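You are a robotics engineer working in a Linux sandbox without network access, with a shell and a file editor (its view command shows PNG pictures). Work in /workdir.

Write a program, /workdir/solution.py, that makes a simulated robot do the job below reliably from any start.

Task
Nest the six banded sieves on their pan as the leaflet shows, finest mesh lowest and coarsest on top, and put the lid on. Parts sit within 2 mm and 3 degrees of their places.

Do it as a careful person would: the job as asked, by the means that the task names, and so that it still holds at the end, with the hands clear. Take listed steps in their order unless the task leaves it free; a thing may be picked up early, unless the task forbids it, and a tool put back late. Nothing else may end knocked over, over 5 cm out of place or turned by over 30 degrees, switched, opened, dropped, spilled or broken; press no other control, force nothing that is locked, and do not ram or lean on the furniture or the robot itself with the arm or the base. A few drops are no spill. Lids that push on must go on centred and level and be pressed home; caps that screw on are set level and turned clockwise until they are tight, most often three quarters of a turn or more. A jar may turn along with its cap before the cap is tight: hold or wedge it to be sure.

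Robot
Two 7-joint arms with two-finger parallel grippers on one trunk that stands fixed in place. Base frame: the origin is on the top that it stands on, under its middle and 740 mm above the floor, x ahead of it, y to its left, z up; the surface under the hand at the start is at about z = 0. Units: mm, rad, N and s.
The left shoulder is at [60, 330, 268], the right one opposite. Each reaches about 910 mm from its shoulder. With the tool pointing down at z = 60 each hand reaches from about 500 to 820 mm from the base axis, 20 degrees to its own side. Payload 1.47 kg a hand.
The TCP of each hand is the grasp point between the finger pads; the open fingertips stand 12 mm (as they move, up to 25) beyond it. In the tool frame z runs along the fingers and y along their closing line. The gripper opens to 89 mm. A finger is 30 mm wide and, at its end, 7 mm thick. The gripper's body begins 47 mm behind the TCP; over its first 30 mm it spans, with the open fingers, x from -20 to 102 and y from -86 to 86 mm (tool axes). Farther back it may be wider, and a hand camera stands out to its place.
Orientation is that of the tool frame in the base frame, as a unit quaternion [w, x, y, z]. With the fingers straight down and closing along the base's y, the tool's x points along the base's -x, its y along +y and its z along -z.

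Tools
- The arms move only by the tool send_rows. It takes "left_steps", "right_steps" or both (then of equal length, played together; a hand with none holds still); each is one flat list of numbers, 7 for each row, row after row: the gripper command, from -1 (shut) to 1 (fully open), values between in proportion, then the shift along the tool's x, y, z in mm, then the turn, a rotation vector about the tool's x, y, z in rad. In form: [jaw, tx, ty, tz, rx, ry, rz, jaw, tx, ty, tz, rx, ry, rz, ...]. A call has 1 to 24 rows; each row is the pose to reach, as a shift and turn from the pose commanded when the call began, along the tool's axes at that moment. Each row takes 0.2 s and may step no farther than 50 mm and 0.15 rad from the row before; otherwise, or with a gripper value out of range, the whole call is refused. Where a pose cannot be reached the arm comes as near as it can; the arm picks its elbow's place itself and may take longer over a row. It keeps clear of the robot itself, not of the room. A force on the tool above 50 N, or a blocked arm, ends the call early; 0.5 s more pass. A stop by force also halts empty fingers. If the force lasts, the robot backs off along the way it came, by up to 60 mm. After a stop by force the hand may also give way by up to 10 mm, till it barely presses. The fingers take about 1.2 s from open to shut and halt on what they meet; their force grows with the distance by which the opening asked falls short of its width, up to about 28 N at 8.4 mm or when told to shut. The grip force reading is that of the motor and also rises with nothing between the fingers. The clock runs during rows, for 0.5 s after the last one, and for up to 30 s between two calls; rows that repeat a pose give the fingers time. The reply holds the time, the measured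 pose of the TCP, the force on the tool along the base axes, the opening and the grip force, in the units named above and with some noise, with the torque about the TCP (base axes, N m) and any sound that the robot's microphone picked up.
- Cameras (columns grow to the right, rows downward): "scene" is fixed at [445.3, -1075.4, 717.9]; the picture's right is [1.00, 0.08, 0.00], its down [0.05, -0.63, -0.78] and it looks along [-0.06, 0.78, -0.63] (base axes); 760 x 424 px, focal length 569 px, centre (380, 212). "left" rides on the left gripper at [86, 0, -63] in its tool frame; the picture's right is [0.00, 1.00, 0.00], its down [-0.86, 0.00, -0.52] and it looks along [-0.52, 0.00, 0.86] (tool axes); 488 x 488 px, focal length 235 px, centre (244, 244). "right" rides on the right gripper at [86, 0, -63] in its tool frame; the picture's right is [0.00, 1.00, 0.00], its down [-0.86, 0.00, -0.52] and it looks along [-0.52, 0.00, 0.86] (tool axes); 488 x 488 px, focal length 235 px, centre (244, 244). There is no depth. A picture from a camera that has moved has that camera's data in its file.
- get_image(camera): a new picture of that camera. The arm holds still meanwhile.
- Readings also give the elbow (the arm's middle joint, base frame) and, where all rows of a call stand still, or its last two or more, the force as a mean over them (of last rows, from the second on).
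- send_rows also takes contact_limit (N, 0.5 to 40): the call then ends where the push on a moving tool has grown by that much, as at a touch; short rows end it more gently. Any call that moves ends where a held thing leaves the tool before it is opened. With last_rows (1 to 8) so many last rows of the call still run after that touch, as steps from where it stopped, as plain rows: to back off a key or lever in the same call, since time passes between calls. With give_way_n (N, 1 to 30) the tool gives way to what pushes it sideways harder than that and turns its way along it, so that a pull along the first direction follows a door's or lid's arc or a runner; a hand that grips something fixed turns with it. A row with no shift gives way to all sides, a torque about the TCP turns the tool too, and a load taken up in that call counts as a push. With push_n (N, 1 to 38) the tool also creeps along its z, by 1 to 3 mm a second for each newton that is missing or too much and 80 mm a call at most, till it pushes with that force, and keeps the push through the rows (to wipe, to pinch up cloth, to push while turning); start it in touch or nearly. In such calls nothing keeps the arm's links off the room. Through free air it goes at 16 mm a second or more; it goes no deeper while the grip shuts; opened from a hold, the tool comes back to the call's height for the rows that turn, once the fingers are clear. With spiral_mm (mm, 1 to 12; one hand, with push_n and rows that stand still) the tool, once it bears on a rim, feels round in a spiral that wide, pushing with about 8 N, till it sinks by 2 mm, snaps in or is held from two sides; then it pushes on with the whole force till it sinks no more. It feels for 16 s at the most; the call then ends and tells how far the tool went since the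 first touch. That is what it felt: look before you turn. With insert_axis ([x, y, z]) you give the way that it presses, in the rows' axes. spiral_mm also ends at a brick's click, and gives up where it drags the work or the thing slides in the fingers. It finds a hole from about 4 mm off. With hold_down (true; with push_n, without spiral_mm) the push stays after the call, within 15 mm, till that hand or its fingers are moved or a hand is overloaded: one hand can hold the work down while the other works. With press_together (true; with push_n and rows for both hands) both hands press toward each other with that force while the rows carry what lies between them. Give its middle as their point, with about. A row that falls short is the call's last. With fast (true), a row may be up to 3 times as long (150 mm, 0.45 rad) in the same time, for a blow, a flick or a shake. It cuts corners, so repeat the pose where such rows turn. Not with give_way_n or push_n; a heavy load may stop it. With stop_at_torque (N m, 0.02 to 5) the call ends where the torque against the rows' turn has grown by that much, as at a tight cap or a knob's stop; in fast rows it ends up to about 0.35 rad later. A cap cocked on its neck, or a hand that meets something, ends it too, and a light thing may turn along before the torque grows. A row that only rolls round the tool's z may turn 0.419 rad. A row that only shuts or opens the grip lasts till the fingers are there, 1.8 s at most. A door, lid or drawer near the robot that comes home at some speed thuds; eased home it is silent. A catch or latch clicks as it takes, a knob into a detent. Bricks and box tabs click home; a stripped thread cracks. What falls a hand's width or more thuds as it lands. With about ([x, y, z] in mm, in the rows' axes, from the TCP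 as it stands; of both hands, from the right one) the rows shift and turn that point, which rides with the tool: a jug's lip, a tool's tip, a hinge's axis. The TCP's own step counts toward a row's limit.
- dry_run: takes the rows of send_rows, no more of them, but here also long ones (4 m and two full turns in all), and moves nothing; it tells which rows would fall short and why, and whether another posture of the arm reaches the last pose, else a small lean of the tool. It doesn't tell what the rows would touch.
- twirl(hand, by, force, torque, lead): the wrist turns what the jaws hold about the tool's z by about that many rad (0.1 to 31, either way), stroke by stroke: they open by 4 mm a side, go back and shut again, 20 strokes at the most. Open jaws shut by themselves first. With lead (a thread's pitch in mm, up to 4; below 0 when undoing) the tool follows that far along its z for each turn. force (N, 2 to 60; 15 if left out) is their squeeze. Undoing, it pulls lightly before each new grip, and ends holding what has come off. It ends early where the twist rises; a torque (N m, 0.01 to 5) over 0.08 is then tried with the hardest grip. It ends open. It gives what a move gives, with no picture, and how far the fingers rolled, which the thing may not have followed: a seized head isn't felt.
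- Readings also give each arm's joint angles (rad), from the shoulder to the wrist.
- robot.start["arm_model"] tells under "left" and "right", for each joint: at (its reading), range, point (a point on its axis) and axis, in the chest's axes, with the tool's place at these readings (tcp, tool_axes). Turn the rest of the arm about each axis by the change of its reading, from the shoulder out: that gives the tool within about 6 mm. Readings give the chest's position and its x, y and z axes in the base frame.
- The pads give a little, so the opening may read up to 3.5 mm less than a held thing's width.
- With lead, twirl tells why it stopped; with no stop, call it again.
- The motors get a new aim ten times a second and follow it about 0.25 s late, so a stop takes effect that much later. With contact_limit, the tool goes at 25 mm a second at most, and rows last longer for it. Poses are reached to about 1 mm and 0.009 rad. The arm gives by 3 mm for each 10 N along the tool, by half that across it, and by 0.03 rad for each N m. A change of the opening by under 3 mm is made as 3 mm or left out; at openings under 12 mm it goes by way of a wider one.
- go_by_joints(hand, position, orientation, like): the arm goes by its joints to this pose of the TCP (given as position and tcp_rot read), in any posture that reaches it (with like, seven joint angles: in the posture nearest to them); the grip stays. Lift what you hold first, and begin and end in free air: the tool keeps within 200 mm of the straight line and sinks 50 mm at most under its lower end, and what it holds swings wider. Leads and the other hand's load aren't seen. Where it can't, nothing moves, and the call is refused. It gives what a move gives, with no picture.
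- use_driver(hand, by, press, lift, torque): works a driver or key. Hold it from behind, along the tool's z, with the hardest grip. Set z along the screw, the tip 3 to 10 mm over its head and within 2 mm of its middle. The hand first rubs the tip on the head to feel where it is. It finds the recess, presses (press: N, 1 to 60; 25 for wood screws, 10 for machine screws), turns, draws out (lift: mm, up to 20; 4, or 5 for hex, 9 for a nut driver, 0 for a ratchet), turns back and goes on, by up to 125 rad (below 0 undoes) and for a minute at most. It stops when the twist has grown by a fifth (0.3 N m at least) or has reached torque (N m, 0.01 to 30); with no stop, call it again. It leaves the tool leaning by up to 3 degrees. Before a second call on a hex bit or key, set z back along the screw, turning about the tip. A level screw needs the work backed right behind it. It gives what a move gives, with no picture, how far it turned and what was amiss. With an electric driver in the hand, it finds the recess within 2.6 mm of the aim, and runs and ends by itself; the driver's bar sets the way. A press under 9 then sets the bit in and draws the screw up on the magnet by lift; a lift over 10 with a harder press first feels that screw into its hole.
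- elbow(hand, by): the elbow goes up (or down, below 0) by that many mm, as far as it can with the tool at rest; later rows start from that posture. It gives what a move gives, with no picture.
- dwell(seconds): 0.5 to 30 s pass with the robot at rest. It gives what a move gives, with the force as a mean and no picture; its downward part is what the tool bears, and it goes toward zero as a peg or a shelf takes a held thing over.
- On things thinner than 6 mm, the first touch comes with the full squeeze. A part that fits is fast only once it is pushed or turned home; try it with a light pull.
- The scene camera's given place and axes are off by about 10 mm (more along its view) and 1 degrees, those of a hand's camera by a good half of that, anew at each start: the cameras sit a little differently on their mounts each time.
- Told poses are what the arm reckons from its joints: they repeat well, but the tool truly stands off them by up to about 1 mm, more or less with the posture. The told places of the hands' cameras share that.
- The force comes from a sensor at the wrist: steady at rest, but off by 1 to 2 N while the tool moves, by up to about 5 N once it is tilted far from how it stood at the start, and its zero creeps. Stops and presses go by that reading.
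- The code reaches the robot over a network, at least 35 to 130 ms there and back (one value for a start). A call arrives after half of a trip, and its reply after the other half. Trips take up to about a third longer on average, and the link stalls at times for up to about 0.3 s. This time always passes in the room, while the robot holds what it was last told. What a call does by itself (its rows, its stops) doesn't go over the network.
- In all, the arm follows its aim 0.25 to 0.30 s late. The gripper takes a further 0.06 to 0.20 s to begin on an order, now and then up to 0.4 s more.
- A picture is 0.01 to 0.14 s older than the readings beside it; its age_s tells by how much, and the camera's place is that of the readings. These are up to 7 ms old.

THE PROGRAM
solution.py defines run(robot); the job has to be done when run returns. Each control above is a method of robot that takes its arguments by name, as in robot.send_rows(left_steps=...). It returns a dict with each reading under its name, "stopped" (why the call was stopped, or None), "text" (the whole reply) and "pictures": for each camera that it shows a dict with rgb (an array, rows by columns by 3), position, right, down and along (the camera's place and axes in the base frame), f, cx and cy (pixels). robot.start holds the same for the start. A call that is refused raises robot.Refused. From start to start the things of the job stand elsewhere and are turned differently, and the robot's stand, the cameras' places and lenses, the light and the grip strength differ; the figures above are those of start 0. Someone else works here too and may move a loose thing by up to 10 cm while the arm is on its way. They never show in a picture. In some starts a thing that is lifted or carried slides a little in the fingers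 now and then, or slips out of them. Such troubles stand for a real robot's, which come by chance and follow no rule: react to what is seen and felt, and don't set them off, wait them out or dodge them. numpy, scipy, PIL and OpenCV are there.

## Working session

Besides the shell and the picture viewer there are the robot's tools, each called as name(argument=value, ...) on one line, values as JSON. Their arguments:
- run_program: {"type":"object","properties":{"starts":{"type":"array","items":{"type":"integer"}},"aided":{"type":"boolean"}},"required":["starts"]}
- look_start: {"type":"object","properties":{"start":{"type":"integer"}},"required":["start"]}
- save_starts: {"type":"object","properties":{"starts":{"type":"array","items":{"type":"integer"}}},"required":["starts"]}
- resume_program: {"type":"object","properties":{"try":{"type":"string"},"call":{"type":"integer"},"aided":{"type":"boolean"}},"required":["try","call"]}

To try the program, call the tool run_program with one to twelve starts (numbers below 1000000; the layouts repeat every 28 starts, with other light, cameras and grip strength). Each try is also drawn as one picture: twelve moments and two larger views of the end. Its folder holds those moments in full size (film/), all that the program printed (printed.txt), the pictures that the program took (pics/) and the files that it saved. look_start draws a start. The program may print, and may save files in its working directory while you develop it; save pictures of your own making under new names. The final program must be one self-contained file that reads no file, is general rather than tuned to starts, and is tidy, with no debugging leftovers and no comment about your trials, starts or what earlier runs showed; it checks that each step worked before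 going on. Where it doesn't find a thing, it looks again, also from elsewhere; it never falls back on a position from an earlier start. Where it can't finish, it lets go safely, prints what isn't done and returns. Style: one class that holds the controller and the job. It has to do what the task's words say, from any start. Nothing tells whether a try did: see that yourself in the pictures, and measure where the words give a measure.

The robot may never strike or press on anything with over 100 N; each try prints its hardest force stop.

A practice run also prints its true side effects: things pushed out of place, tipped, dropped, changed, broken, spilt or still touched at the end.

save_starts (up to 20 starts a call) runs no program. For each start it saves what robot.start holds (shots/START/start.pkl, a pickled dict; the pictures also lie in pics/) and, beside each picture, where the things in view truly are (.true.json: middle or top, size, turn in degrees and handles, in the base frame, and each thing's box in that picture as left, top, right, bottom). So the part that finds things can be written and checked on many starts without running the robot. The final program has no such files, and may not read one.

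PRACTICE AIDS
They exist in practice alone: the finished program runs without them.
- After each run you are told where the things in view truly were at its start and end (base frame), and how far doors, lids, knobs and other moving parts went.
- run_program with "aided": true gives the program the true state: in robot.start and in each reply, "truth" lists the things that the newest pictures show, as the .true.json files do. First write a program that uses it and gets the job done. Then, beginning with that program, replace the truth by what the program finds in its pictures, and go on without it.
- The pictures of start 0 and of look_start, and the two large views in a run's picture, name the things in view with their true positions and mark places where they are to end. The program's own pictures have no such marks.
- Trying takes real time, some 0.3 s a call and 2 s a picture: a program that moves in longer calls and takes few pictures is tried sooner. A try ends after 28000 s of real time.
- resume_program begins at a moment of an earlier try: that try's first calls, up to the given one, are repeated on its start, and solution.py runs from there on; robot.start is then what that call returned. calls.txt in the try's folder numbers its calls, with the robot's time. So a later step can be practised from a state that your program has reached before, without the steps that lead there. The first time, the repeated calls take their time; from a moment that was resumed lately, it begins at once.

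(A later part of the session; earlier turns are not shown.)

```bash
cd /workdir && ls -la . dev runs shots && cat dev/p0_head.py
```

```text
.:
total 7904
drwxr-xr-x  7 agent agent    4096 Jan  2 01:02 .
drwxr-xr-x 22 root  root     4096 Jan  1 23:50 ..
drwxr-xr-x  2 agent agent    4096 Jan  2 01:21 dev
-rw-r--r--  1 agent agent 3915748 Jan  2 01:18 m1.png
-rw-r--r--  1 agent agent 4137885 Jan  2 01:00 m2.png
drwxr-xr-x  2 agent agent    4096 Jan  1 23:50 pics
drwxr-xr-x  6 agent agent    4096 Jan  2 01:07 runs
drwxr-xr-x 15 agent agent    4096 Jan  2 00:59 shots
-rw-r--r--  1 agent agent    5030 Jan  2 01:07 solution.py
drwxr-xr-x  3 agent agent    4096 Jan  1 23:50 start0

dev:
total 68
drwxr-xr-x 2 agent agent  4096 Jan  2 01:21 .
drwxr-xr-x 7 agent agent  4096 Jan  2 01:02 ..
-rw-r--r-- 1 agent agent  1947 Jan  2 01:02 base.py
-rw-r--r-- 1 agent agent   829 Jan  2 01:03 e1.py
-rw-r--r-- 1 agent agent  1524 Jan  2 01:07 e2.py
-rw-r--r-- 1 agent agent  1559 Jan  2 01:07 kin.py
-rw-r--r-- 1 agent agent   825 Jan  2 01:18 lf.py
-rw-r--r-- 1 agent agent  1538 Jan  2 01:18 ov.py
-rw-r--r-- 1 agent agent  4264 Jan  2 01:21 p0_head.py
-rw-r--r-- 1 agent agent 18130 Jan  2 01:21 p1_motion.py
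-rw-r--r-- 1 agent agent  1888 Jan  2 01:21 t_plan.py
-rw-r--r-- 1 agent agent  1016 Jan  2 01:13 util.py

runs:
total 24
drwxr-xr-x 6 agent agent 4096 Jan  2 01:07 .
drwxr-xr-x 7 agent agent 4096 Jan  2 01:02 ..
drwxr-xr-x 3 agent agent 4096 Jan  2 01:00 002_start3
drwxr-xr-x 4 agent agent 4096 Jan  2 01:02 003_start0
drwxr-xr-x 4 agent agent 4096 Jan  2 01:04 004_start0
drwxr-xr-x 4 agent agent 4096 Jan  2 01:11 005_start0

shots:
total 60
drwxr-xr-x 15 agent agent 4096 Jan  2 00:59 .
drwxr-xr-x  7 agent agent 4096 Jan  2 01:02 ..
drwxr-xr-x  3 agent agent 4096 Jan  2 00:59 0
drwxr-xr-x  3 agent agent 4096 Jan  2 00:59 1
drwxr-xr-x  3 agent agent 4096 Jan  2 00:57 10
drwxr-xr-x  3 agent agent 4096 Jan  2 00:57 11
drwxr-xr-x  3 agent agent 4096 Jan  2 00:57 12
drwxr-xr-x  3 agent agent 4096 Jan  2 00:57 13
drwxr-xr-x  3 agent agent 4096 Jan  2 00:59 2
drwxr-xr-x  3 agent agent 4096 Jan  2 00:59 3
drwxr-xr-x  3 agent agent 4096 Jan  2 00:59 4
drwxr-xr-x  3 agent agent 4096 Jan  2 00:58 5
drwxr-xr-x  3 agent agent 4096 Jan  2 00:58 6
drwxr-xr-x  3 agent agent 4096 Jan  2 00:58 7
drwxr-xr-x  3 agent agent 4096 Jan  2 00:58 9
"""Nest six banded sieves on their pan, finest mesh lowest, and put the lid on.

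Units are mm, rad and N, in the base frame unless said otherwise. The place of a part is the middle
of its top rim (`centre`) and the direction that its open side, or the lid's knob, faces (`normal`).
"""
from types import SimpleNamespace as Record

import cv2
import numpy as np
from scipy import ndimage
from scipy.spatial.transform import Rotation

HANDS = ("left", "right")
UP = np.array([0.0, 0.0, 1.0])

# The job, from the bottom of the stack to its top, as the leaflet shows it.
SIEVES = ("red", "blue", "yellow", "green", "white", "black")
ORDER = ("pan",) + SIEVES + ("lid",)

# The parts.
HEIGHT = {"pan": 30.0, "lid": 11.0, **{name: 38.0 for name in SIEVES}}  # underside to top rim
SKIRT = 8.0  # how far a part sinks into the one below
RADIUS = 52.5
WALL_GRIP = 50.3  # from a sieve's axis to the middle of its gripped wall
KNOB_HEIGHT, KNOB_WIDTH = 22.0, 22.0

# The leaflet: a sheet that leans back from its front edge, over a flat foot.
SHEET_WIDTH, SHEET_LENGTH, SHEET_LEAN, SHEET_FOOT = 420.0, 297.0, 0.48, 195.0
# Its drawings: across, up the sheet, width, height and how colourful each one is.
DRAWINGS = ((-154, 192, 68, 44, 1.0), (-76, 213, 70, 46, 1.0), (-76, 167, 70, 44, 0.5),
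            (2, 217, 62, 38, 0.9), (2, 172, 62, 52, 0.45), (80, 219, 52, 34, 1.0),
            (80, 174, 52, 56, 0.4), (157, 220, 44, 30, 1.0), (157, 175, 44, 60, 0.4),
            (-156, 59, 42, 92, 0.45), (-78, 59, 38, 92, 0.4), (0, 59, 34, 92, 0.45),
            (80, 72, 50, 110, 0.9), (157, 70, 62, 62, 1.0))

# The arm's links, and spheres that cover it: link, centre in the link's frame, radius.
UPPER_ARM, FOREARM, WRIST = np.array([[52.5, 0, 293], [-77.5, 0, 342.5], [-76, 0, 247]])
ARM = np.array([
    (0, 0, 0, -250, 66), (0, -55, 0, -235, 42), (0, 0, 0, -190, 56), (0, 0, 0, -130, 56),
    (0, 0, 0, -70, 56), (0, 0, 0, 0, 60), (1, 0, 75, 0, 58), (1, 0, 80, 65, 56),
    (1, 0, 10, 110, 64), (2, 10, 10, 200, 56), (2, 52, 15, 293, 60), (3, 0, -75, 0, 55),
    (3, -60, -80, 65, 55), (3, -77, -5, 90, 58), (3, -77, 0, 170, 50), (4, 0, -30, -115, 45),
    (4, 0, -65, -55, 38), (4, 0, -55, 0, 48), (5, 0, 0, 0, 50), (5, -76, 0, -10, 50),
    (5, -76, 0, 50, 45), (6, 0, 0, -145, 52), (6, 0, 18, -110, 40), (6, 0, -18, -110, 40),
    (6, 0, 22, -70, 32), (6, 0, -22, -70, 32), (6, -45, 0, -102, 32), (6, 58, 0, -92, 15),
    (6, 90, 0, -68, 22)], float)
COLUMN, SHOULDER, FORE = 6, 10, 15  # where the fixed column and the shoulder end, and the wrist begins
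# One finger: x, y, z and radius in the tool frame, and the share of the opening that adds to y.
FINGER = np.array([(-8, 4, 15, 10, 0.5), (8, 4, 15, 10, 0.5), (0, 8, -3, 18, 0.5),
                   (0, 16, -25, 20, 0.5), (0, 42, -45, 24, 0.25)])
FULL_OPENING = 89.0
# The mast between the arms, with its foot, bracket and head.
MAST = np.array([(0, 0, 10, 52), (0, 0, 55, 50), (50, 0, 105, 38), (-70, 0, 110, 45),
                 (-110, 0, 820, 110)]
                + [(-160 * t, 0, 110 + 600 * t, 30) for t in np.linspace(0, 1, 18)], float)


class SieveStacker:
    """The controller of both arms, and the job."""

    class Retry(Exception):
        """A step didn't work out; look again and try anew."""

    def __init__(self, robot):
        self.robot = robot
        self.state = robot.start
        model = robot.start["arm_model"]
        chest = np.array(robot.start["chest position"], float)
        self.shoulder = {h: chest + model[h]["point"][0] for h in HANDS}
        self.mirror = {h: np.sign(model[h]["axis"][0][2]) for h in HANDS}
        self.limits = {h: np.array(model[h]["range"], float) for h in HANDS}
        self.opening = {h: FULL_OPENING for h in HANDS}  # as last asked for
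        self.mount = {h: np.zeros(6) for h in HANDS}  # true shift and turn of each hand camera
        self.calibrated = set()
        self.parts = {}  # name -> place, of the parts that have been found and aren't in a hand
        self.stacked = ["pan"]
        self.held = None  # hand, name and place (tool frame) of the part being carried
        self.leaflet = None
        self.wall = None
        self.working = None  # the hand that was used last
        self.random = np.random.default_rng(0)
```

```bash
cd /workdir && cat dev/p1_motion.py && cat dev/t_plan.py && cat dev/util.py
```

```text
    # ------------------------------------------------------------------ kinematics

    @staticmethod
    def unit(v):
        return v / np.maximum(np.linalg.norm(v, axis=-1, keepdims=True), 1e-9)

    @staticmethod
    def turn(axis, angle):
        """Rotation matrices about the y or the z axis."""
        angle = np.asarray(angle, float)
        i, j = {"y": (2, 0), "z": (0, 1)}[axis]
        matrix = np.tile(np.eye(3), angle.shape + (1, 1))
        matrix[..., i, i] = matrix[..., j, j] = np.cos(angle)
        matrix[..., j, i] = np.sin(angle)
        matrix[..., i, j] = -np.sin(angle)
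        return matrix

    def pointing_down(self, yaw):
        """Tool axes with the fingers straight down and the camera facing the heading `yaw`."""
        return self.turn("z", yaw) @ np.diag([-1.0, 1.0, -1.0])

    def tipping(self, start, end):
        """The shortest rotation that takes one direction to another."""
        axis = np.cross(start, end)
        angle = np.arctan2(np.linalg.norm(axis), start @ end)
        return Rotation.from_rotvec(self.unit(axis) * angle).as_matrix()

    def links(self, hand, q):
        """Origins and axes of an arm's seven link frames, for rows of joint angles."""
        q, m = np.atleast_2d(q), self.mirror[hand]
        axes = [np.tile(np.eye(3), (len(q), 1, 1))]
        axes.append(self.turn("z", m * q[:, 0]) @ self.turn("y", q[:, 1]))
        for axis, angle in (("z", m * q[:, 2]), ("y", q[:, 3]), ("z", m * q[:, 4]),
                            ("y", q[:, 5]), ("z", m * q[:, 6] + np.pi)):
            axes.append(axes[-1] @ self.turn(axis, angle))
        shoulder = np.tile(self.shoulder[hand], (len(q), 1))
        elbow = shoulder + axes[2] @ UPPER_ARM
        wrist = elbow + axes[3] @ FOREARM
        origins = [shoulder, shoulder, shoulder, elbow, wrist, wrist, wrist + axes[5] @ WRIST]
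        return np.stack(origins, 1), np.stack(axes, 1)

    def solve(self, hand, position, axes, swing=0.0):
        """Elbow-up joint angles for rows of tool poses, NaN where there are none.

        `swing` turns the wrist about the tool, out of the upright plane through the shoulder.
        """
        reach = np.atleast_2d(position) - self.shoulder[hand]
        axes = np.broadcast_to(axes, (len(reach), 3, 3))
        heading = np.arctan2(reach[:, 1], reach[:, 0]) + swing
        z6 = axes[:, :, 2]
        y6 = self.unit(np.cross(np.c_[np.cos(heading), np.sin(heading), 0 * heading], z6))
        x6 = np.cross(y6, z6)
        wrist = reach - WRIST[0] * x6 - WRIST[2] * z6
        upper, fore = np.linalg.norm(UPPER_ARM), np.linalg.norm(FOREARM)
        with np.errstate(invalid="ignore"):
            bend = np.arccos(((wrist ** 2).sum(1) - upper ** 2 - fore ** 2) / (2 * upper * fore))
            q4 = bend + np.arctan2(*UPPER_ARM[::2]) - np.arctan2(*FOREARM[::2])
            seen = self.turn("y", -q4) @ UPPER_ARM + FOREARM  # the wrist in the forearm's axes
            along_x, along_z = (wrist * x6).sum(1), (wrist * z6).sum(1)
            q6 = np.arctan2(-along_x, along_z) - np.arccos(seen[:, 2] / np.hypot(along_x, along_z))
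        z4 = np.cos(q6)[:, None] * z6 - np.sin(q6)[:, None] * x6
        x4 = (wrist - seen[:, 2:] * z4) / seen[:, :1]
        y4 = np.cross(z4, x4)
        r3 = np.stack([x4, y4, z4], -1) @ self.turn("y", -q4)
        side = np.where(r3[:, 2, 0] <= 0, 1.0, -1.0)
        q1 = np.arctan2(side * r3[:, 1, 2], side * r3[:, 0, 2])
        q2 = side * np.arccos(np.clip(r3[:, 2, 2], -1, 1))
        q3 = np.arctan2(side * r3[:, 2, 1], -side * r3[:, 2, 0])
        q5 = np.arctan2(-(y6 * x4).sum(1), (y6 * y4).sum(1))
        q7 = np.arctan2(-(axes[:, :, 0] * y6).sum(1), -(axes[:, :, 0] * x6).sum(1))
        m = self.mirror[hand]
        q = np.c_[m * q1, q2, m * q3, q4, m * q5, (q6 + np.pi) % (2 * np.pi) - np.pi, m * q7]
        room = np.array([0.1, 0.1, 1.6, 0.04, 1.0, 0.1, 0.3])  # kept to each joint's stops
        low, high = self.limits[hand].T
        q[~((q > low + room) & (q < high - room) & (bend[:, None] > 0.3)).all(1)] = np.nan
        return q

    def joints(self, hand):
        return np.array(self.state[hand + "_joint angles"], float)

    def pose(self, hand):
        w, x, y, z = self.state[hand + "_tcp_rot"]
        position = np.array(self.state[hand + "_position"], float)
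        return position, Rotation.from_quat([x, y, z, w]).as_matrix()

    # ------------------------------------------------------------------ keeping clear

    def spheres(self, hand, q, opening, load=None):
        """Centres and radii of spheres over the arm, its fingers and its load, in this order."""
        table = [ARM * [1, 1, self.mirror[hand], 1, 1]]
        for side in (-1, 1):
            y = side * (FINGER[:, 1] + opening * FINGER[:, 4])
            table.append(np.c_[np.full(len(y), 6), FINGER[:, 0], y, FINGER[:, 2:4]])
        if load is not None:
            size = max(HEIGHT[load.name] / 2, 12)
            middle = load.centre - load.normal * HEIGHT[load.name] / 2
            ring = middle + (RADIUS + 4 - size) * self.around(load.normal, 14)
            table.append(np.c_[np.full(len(ring), 6), ring, np.full(len(ring), size + 2)])
        table = np.vstack(table)
        link = table[:, 0].astype(int)
        origins, axes = self.links(hand, q)
        return origins[:, link] + np.einsum("nsij,sj->nsi", axes[:, link], table[:, 1:4]), table[:, 4]

    def around(self, normal, count):
        """Evenly spread directions square to `normal`."""
        first = self.unit(np.cross(normal, [0, 1, 0] if abs(normal[1]) < 0.9 else [1, 0, 0]))
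        angle = np.linspace(0, 2 * np.pi, count, endpoint=False)[:, None]
        return np.cos(angle) * first + np.sin(angle) * np.cross(normal, first)

    @staticmethod
    def other(hand):
        return HANDS[1 - HANDS.index(hand)]

    @staticmethod
    def part_distance(part, points):
        """How far points are outside the cylinder that encloses a part."""
        offset = points - part.centre
        height = offset @ part.normal
        out = np.sqrt(np.maximum((offset ** 2).sum(-1) - height ** 2, 0)) - RADIUS
        above = np.maximum(height - (KNOB_HEIGHT if part.name == "lid" else 0),
                           -HEIGHT[part.name] - height)
        return np.hypot(np.maximum(out, 0), np.maximum(above, 0)) + np.minimum(np.maximum(out, above), 0)

    def room_distance(self, points):
        """How far points are from the leaflet and from the strip along the wall behind it."""
        offset = points - self.leaflet.origin
        behind = offset @ self.leaflet.back
        sheet = np.maximum.reduce([
            points[..., 2] * np.sin(SHEET_LEAN) - behind * np.cos(SHEET_LEAN),
            -behind, behind - SHEET_FOOT, points[..., 2] - SHEET_LENGTH * np.cos(SHEET_LEAN),
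            np.abs(offset @ self.leaflet.across) - SHEET_WIDTH / 2])
        strip = 95.0  # fittings on the wall, and things that stand along it
        return np.minimum(sheet - 12, self.wall.distance - strip - points @ self.wall.normal)

    def clearance(self, hand, q, opening, load=None, touching=(), other_q=None):
        """The least gap of an arm and its load to anything else, for rows of joint angles.

        The fingers and the load may touch the table and the parts named in `touching`.
        """
        q = np.atleast_2d(q)
        result = np.full(len(q), -np.inf)
        valid = ~np.isnan(q).any(1)
        if not valid.any():
            return result
        centres, radii = self.spheres(hand, q[valid], opening, load)
        moving, size = centres[:, COLUMN:], radii[COLUMN:]
        gripping = np.arange(COLUMN, len(radii)) >= len(ARM)
        gap = np.where(gripping & bool(touching), np.inf, moving[..., 2])
        gap = np.minimum(gap, self.room_distance(moving))
        for part in self.parts.values():
            if load is None or part.name != load.name:
                distance = self.part_distance(part, moving)
                gap = np.minimum(gap, np.where(gripping & (part.name in touching), np.inf, distance))
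        other = self.other(hand)
        fixed, fixed_size = self.spheres(
            other, self.joints(other) if other_q is None else other_q, FULL_OPENING)
        fixed, fixed_size = np.vstack([fixed[0], MAST[:, :3]]), np.r_[fixed_size + 10, MAST[:, 3]]
        squares = (moving ** 2).sum(-1)[..., None] - 2 * moving @ fixed.T + (fixed ** 2).sum(1)
        gap = np.minimum(gap, (np.sqrt(np.maximum(squares, 0)) - fixed_size).min(-1)) - size
        own = np.linalg.norm(centres[:, FORE:, None] - centres[:, None, :SHOULDER], axis=-1)
        own = (own - radii[FORE:, None] - radii[:SHOULDER]).min((1, 2))
        result[valid] = np.minimum(gap.min(1), own + 8)
        return result

    def sweep(self, start, end):
        """Postures along a straight move of the joints, about 15 mm apart."""
        count = int(np.abs(end - start) @ [600, 600, 300, 450, 250, 250, 110] / 15) + 2
        return np.linspace(start, end, count)

    def route(self, hand, start, goal, opening, load=None, other_q=None, tries=250):
        """Postures that lead freely from `start` to `goal`; with a load, as low as may be."""
        ends = self.clearance(hand, [start, goal], opening, load, other_q=other_q)
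        wanted = 18.0
        tool = self.links(hand, [start, goal])[0][:, 6] - self.shoulder[hand]
        radius, height = np.hypot(tool[:, 0], tool[:, 1]), tool[:, 2] + self.shoulder[hand][2]
        share = np.sort(self.random.uniform(-0.1, 1.1, (tries, 2)), 1).reshape(-1)
        spread = np.repeat(np.linspace(0.1, 1, tries), 2)
        lean = self.random.normal(0, 150 * spread)
        rise = self.random.uniform(0, 1, 2 * tries) * (np.ptp(height) + 350 * spread)
        out = np.clip(np.interp(share, [0, 1], radius) + lean, 230, 690)
        vias = self.solve(hand, np.c_[self.shoulder[hand][:2] + out[:, None] * [1, 0], height.min() + rise],
                          self.pointing_down(np.pi))
        heading = [q[0] + q[2] * np.cos(q[1]) for q in (start, goal)]
        vias[:, 0] = np.clip(heading[0] + share * (heading[1] - heading[0]), -2.9, 2.9)
        vias[:, 6] = np.interp(share, [0, 1], [start[6], goal[6]])
        free = self.clearance(hand, vias, opening, load, other_q=other_q) >= wanted
        options = [[start, goal]] + [[start, via, goal] for via in vias[free]]
        options += [[start, *pair, goal] for pair in vias.reshape(-1, 2, 7)[free.reshape(-1, 2).all(1)]]

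        def cost(path):
            points = self.links(hand, path)[0][:, 6]
            weight = 1 + (0.002 * (points[1:, 2] + points[:-1, 2]) if load is not None else 0)
            return (np.linalg.norm(np.diff(points, axis=0), axis=1) * weight).sum() + 100 * len(path)

        for path in sorted(options, key=cost):
            steps = np.vstack([self.sweep(a, b) for a, b in zip(path, path[1:])])
            index = np.arange(len(steps))
            needed = np.minimum(wanted, np.minimum(ends[0] + index, ends[1] + index[::-1]) - 1.5)
            if all((self.clearance(hand, steps[pick], opening, load, other_q=other_q) >= needed[pick]).all()
                   for pick in (index[::6], index)):
                return path[1:]
        return None

    # ------------------------------------------------------------------ moving

    def load_of(self, hand):
        return self.held if self.held is not None and self.held.hand == hand else None

    def call(self, control, **arguments):
        """Use a control that moves or waits; tell why it stopped early, if it did."""
        try:
            self.state = getattr(self.robot, control)(**arguments)
        except self.robot.Refused as refusal:
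            raise self.Retry(f"{control} was refused: {refusal}")
        if self.held is not None and not self.grip_holds(self.held.hand, self.held.name):
            name, self.held = self.held.name, None
            raise self.Retry(f"the {name} part slipped out of the fingers")
        return self.state["stopped"]

    def grip_holds(self, hand, name):
        low, high = (KNOB_WIDTH - 6, KNOB_WIDTH + 5) if name == "lid" else (1.5, 11.0)
        return low < self.state[hand + "_opening"] < high

    def move(self, hand, position, axes=None, step=25.0, touch=None):
        """Take the tool along a straight line; with `touch`, tell whether it met something."""
        here, facing = self.pose(hand)
        shift = facing.T @ (position - here)
        spin = np.zeros(3) if axes is None else Rotation.from_matrix(facing.T @ axes).as_rotvec()
        count = int(np.clip(max(np.linalg.norm(shift) / step, np.linalg.norm(spin) / 0.1), 0, 22)) + 1
        jaw = 2 * self.opening[hand] / FULL_OPENING - 1
        rows = [[jaw, *(share * shift), *(share * spin)] for share in [*np.arange(1, count + 1) / count, 1]]
        arguments = {hand + "_steps": [float(value) for row in rows for value in row]}
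        if touch is not None:
            arguments["contact_limit"] = touch
        stopped = self.call("send_rows", **arguments)
        if stopped and touch is None:
            raise self.Retry(f"the {hand} hand was stopped: {stopped}")
        return bool(stopped)

    def rise(self, hand, by, step=25.0):
        self.move(hand, self.pose(hand)[0] + by * UP, step=step)

    def set_opening(self, hand, opening):
        if opening != self.opening[hand]:
            self.opening[hand] = opening
            jaw = float(2 * opening / FULL_OPENING - 1)
            self.call("send_rows", **{hand + "_steps": [jaw, 0, 0, 0, 0, 0, 0] * 2})

    def travel(self, hand, goal):
        """Take an arm to a posture along a free route."""
        start = self.joints(hand)
        if np.abs(goal - start).max() < 0.02:
            return
        path = self.route(hand, start, goal, self.opening[hand], self.load_of(hand))
        if path is None:
            raise self.Retry(f"no free way for the {hand} arm")
        for end in path:
            legs = int(np.abs((end - start)[:4]).max() / 1.1) + 1
            for q in np.linspace(start, end, legs + 1)[1:]:
                origins, axes = self.links(hand, q)
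                x, y, z, w = Rotation.from_matrix(axes[0, 6]).as_quat().tolist()
                stopped = self.call("go_by_joints", hand=hand, position=origins[0, 6].tolist(),
                                    orientation=[w, x, y, z], like=q.tolist())
                if stopped:
                    raise self.Retry(f"the {hand} arm was stopped: {stopped}")
            start = end

    def lookout(self, hand, heading, radius=400.0, height=380.0, yaw=np.pi):
        """A high posture; `heading` counts from straight ahead toward the other arm."""
        heading = heading * self.mirror[hand]
        spot = self.shoulder[hand][:2] + radius * np.array([np.cos(heading), np.sin(heading)])
        return self.solve(hand, [*spot, height], self.pointing_down(heading + yaw))[0]

    def rest_posture(self, hand):
        """Where an arm waits: turned to its own side as little as leaves the work free."""
        options = np.array([self.lookout(hand, -heading, 430.0, 400.0) for heading in np.arange(1.3, 2.8, 0.15)])
        gaps = self.clearance(hand, options, FULL_OPENING)
        return options[np.argmax(gaps >= min(50, gaps.max()))]

    # ------------------------------------------------------------------ choosing grips

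    @staticmethod
    def grip_on(hand, name, side):
        """A part's place in the tool frame: a sieve is held by its wall, the lid by its knob."""
        centre = [0, 0, 28.0] if name == "lid" else [0, side * WALL_GRIP, 2.0]
        return Record(hand=hand, name=name, centre=np.array(centre, float), normal=-UP)

    @staticmethod
    def opening_for(name):
        return KNOB_WIDTH + 20 if name == "lid" else 24.0

    def approaches(self, grip, place, lifts, touching, loaded):
        """Ways for a hand to be at a part's place with this grip and to rise straight from there.

        Gives a cost and the posture at the last of `lifts` for each, the best first.
        """
        hand = grip.hand
        yaw, swing = (a.ravel() for a in np.meshgrid(np.arange(36) * np.pi / 18, [0, -0.4, 0.4, -0.8, 0.8]))
        axes = self.tipping(UP, place.normal) @ self.pointing_down(yaw)
        position = place.centre - axes @ grip.centre
        gap = np.full(len(yaw), np.inf)
        rest = self.rest_posture(self.other(hand))
        for lift in lifts:
            q = self.solve(hand, position + lift * place.normal, axes, swing)
            q[gap < 0] = np.nan
            gap = np.minimum(gap, self.clearance(hand, q, self.opening_for(grip.name),
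                                                 grip if loaded else None, touching, rest))
        cost = (60 / (np.clip(gap, 0, 40) + 4) + 4 * np.abs(swing) + 0.3 * np.abs(q[:, 6]) ** 2
                + 8 * np.maximum(q[:, 3] - 2.85, 0) + 3 * np.maximum(1.2 - q[:, 3], 0))
        return [Record(cost=cost[i], q=q[i], axes=axes[i]) for i in np.argsort(cost) if gap[i] > 2]

    def plan_transfer(self, part, seat, hands=HANDS):
        """The hand, grip and postures with which to take a part and bring it over a seat."""
        options = []
        for hand in hands:
            for side in (1,) if part.name == "lid" else (1, -1):
                grip = self.grip_on(hand, part.name, side)
                picks = self.approaches(grip, part, (0, 35, 70), (part.name,), True)
                sets = picks and self.approaches(grip, seat, (0, 85, 25, 50), self.stacked, True)
                for pick in picks[:12]:
                    for put in sets[:12]:
                        cost = pick.cost + put.cost + 0.5 * abs(pick.q[6] - put.q[6])
                        cost += 0 if hand == self.working else 2.5
                        options.append(Record(cost=cost, grip=grip, pick=pick, put=put))
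        options.sort(key=lambda option: option.cost)
        for plan in options[:3] + options[3::max(len(options) // 12, 1)]:
            hand = plan.grip.hand
            rest = self.rest_posture(self.other(hand))
            if self.route(hand, plan.pick.q, plan.put.q, 5.0, plan.grip, rest, 120) is not None:
                return plan
        return None

import time,sys
exec(open('dev/util.py').read())
exec(open('dev/p0_head.py').read()+open('dev/p1_motion.py').read())
def short(n): return n.split('-')[0] if 'banded' in n else n.split()[-1]
def setup(i):
    s=start(i); J=SieveStacker(Record(start=s)); J.state=dict(s)
    th=things(i)
    if i==1: th['small sieve pan']={'centre':[225,-200,15]}
    for n,t in th.items():
        k=short(n)
        if k in ORDER: J.parts[k]=Record(name=k,centre=np.array([*t['centre'][:2],HEIGHT[k]]),normal=UP)
    t=th['sieve stack leaflet']; a=np.radians(t['yaw']); e=np.array([np.cos(a),np.sin(a),0]); n=np.array([-e[1],e[0],0])
    J.leaflet=Record(origin=np.array([*t['centre'][:2],0])-96.5*n,back=n,across=e)
    a=np.radians(round(t['yaw']/45)*45); n=np.array([-np.sin(a),np.cos(a),0])
    J.wall=Record(normal=n,distance=np.array(t['centre'])@n+130)
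    return J
if __name__=='__main__':
  J=setup(0)
  rng=np.random.default_rng(0)
  for h in HANDS:
    P=np.c_[rng.uniform(-300,700,2000),rng.uniform(-700,700,2000),rng.uniform(30,400,2000)]
    A=Rotation.from_rotvec(rng.normal(0,.1,(2000,3))).as_matrix()@J.pointing_down(rng.uniform(0,7,2000))
    q=J.solve(h,P,A,rng.choice([0,.4,-.8],2000)); ok=~np.isnan(q).any(1); o,ax=J.links(h,q[ok])
    print(ok.mean(),np.abs(o[:,6]-P[ok]).max(),np.abs(ax[:,6]-A[ok]).max())
  for i in DEV:
    J=setup(i); print('start',i,[ (J.clearance(h,J.joints(h),89),J.rest_posture(h)[0]) for h in HANDS])
    for k in ORDER[1:]:
        t=time.time(); top=J.parts[J.stacked[-1]]
        seat=Record(name=k,centre=top.centre+UP*(HEIGHT[k]-SKIRT),normal=UP)
        p=J.plan_transfer(J.parts[k],seat)
        if p is None: print('   ',k,'NONE',J.parts[k].centre)
        else:
            print('   ',k,p.grip.hand,'%.1f %.1f'%(p.pick.cost,p.put.cost),p.pick.q,p.put.q,'%.1fs'%(time.time()-t)); J.working=p.grip.hand
        J.parts[k]=seat; J.stacked.append(k)
import numpy as np, cv2, pickle, json, glob
np.set_printoptions(precision=2, suppress=True, linewidth=160)
DEV=[0,1,2,3,4,5,6,7,9,10,11,12,13]
def start(i): return pickle.load(open(f'/workdir/shots/{i}/start.pkl','rb'))
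def things(i):
    th={}
    for c in ['scene','left','right']:
        for t in json.load(open(f'/workdir/shots/{i}/pics/000_{c}.true.json'))['things']: th[t['name']]=t
    return th
def loadpic(f):
    p=json.load(open(f[:-4]+'.json')); p={k:(np.array(v) if isinstance(v,list) else v) for k,v in p.items()}
    p['rgb']=cv2.imread(f)[...,::-1].copy(); return p
def proj(p,X):
    d=np.asarray(X,float)-p['position']; z=d@p['along']
    return np.stack([p['cx']+p['f']*(d@p['right'])/z,p['cy']+p['f']*(d@p['down'])/z],-1)
def ray(p,u,v):
    d=p['along']+p['right']*(u-p['cx'])/p['f']+p['down']*(v-p['cy'])/p['f']; return d/np.linalg.norm(d)
def grid(ims,n):
    ims=list(ims)
    while len(ims)%n: ims.append(ims[0]*0)
    return np.vstack([np.hstack(ims[i:i+n]) for i in range(0,len(ims),n)])
```

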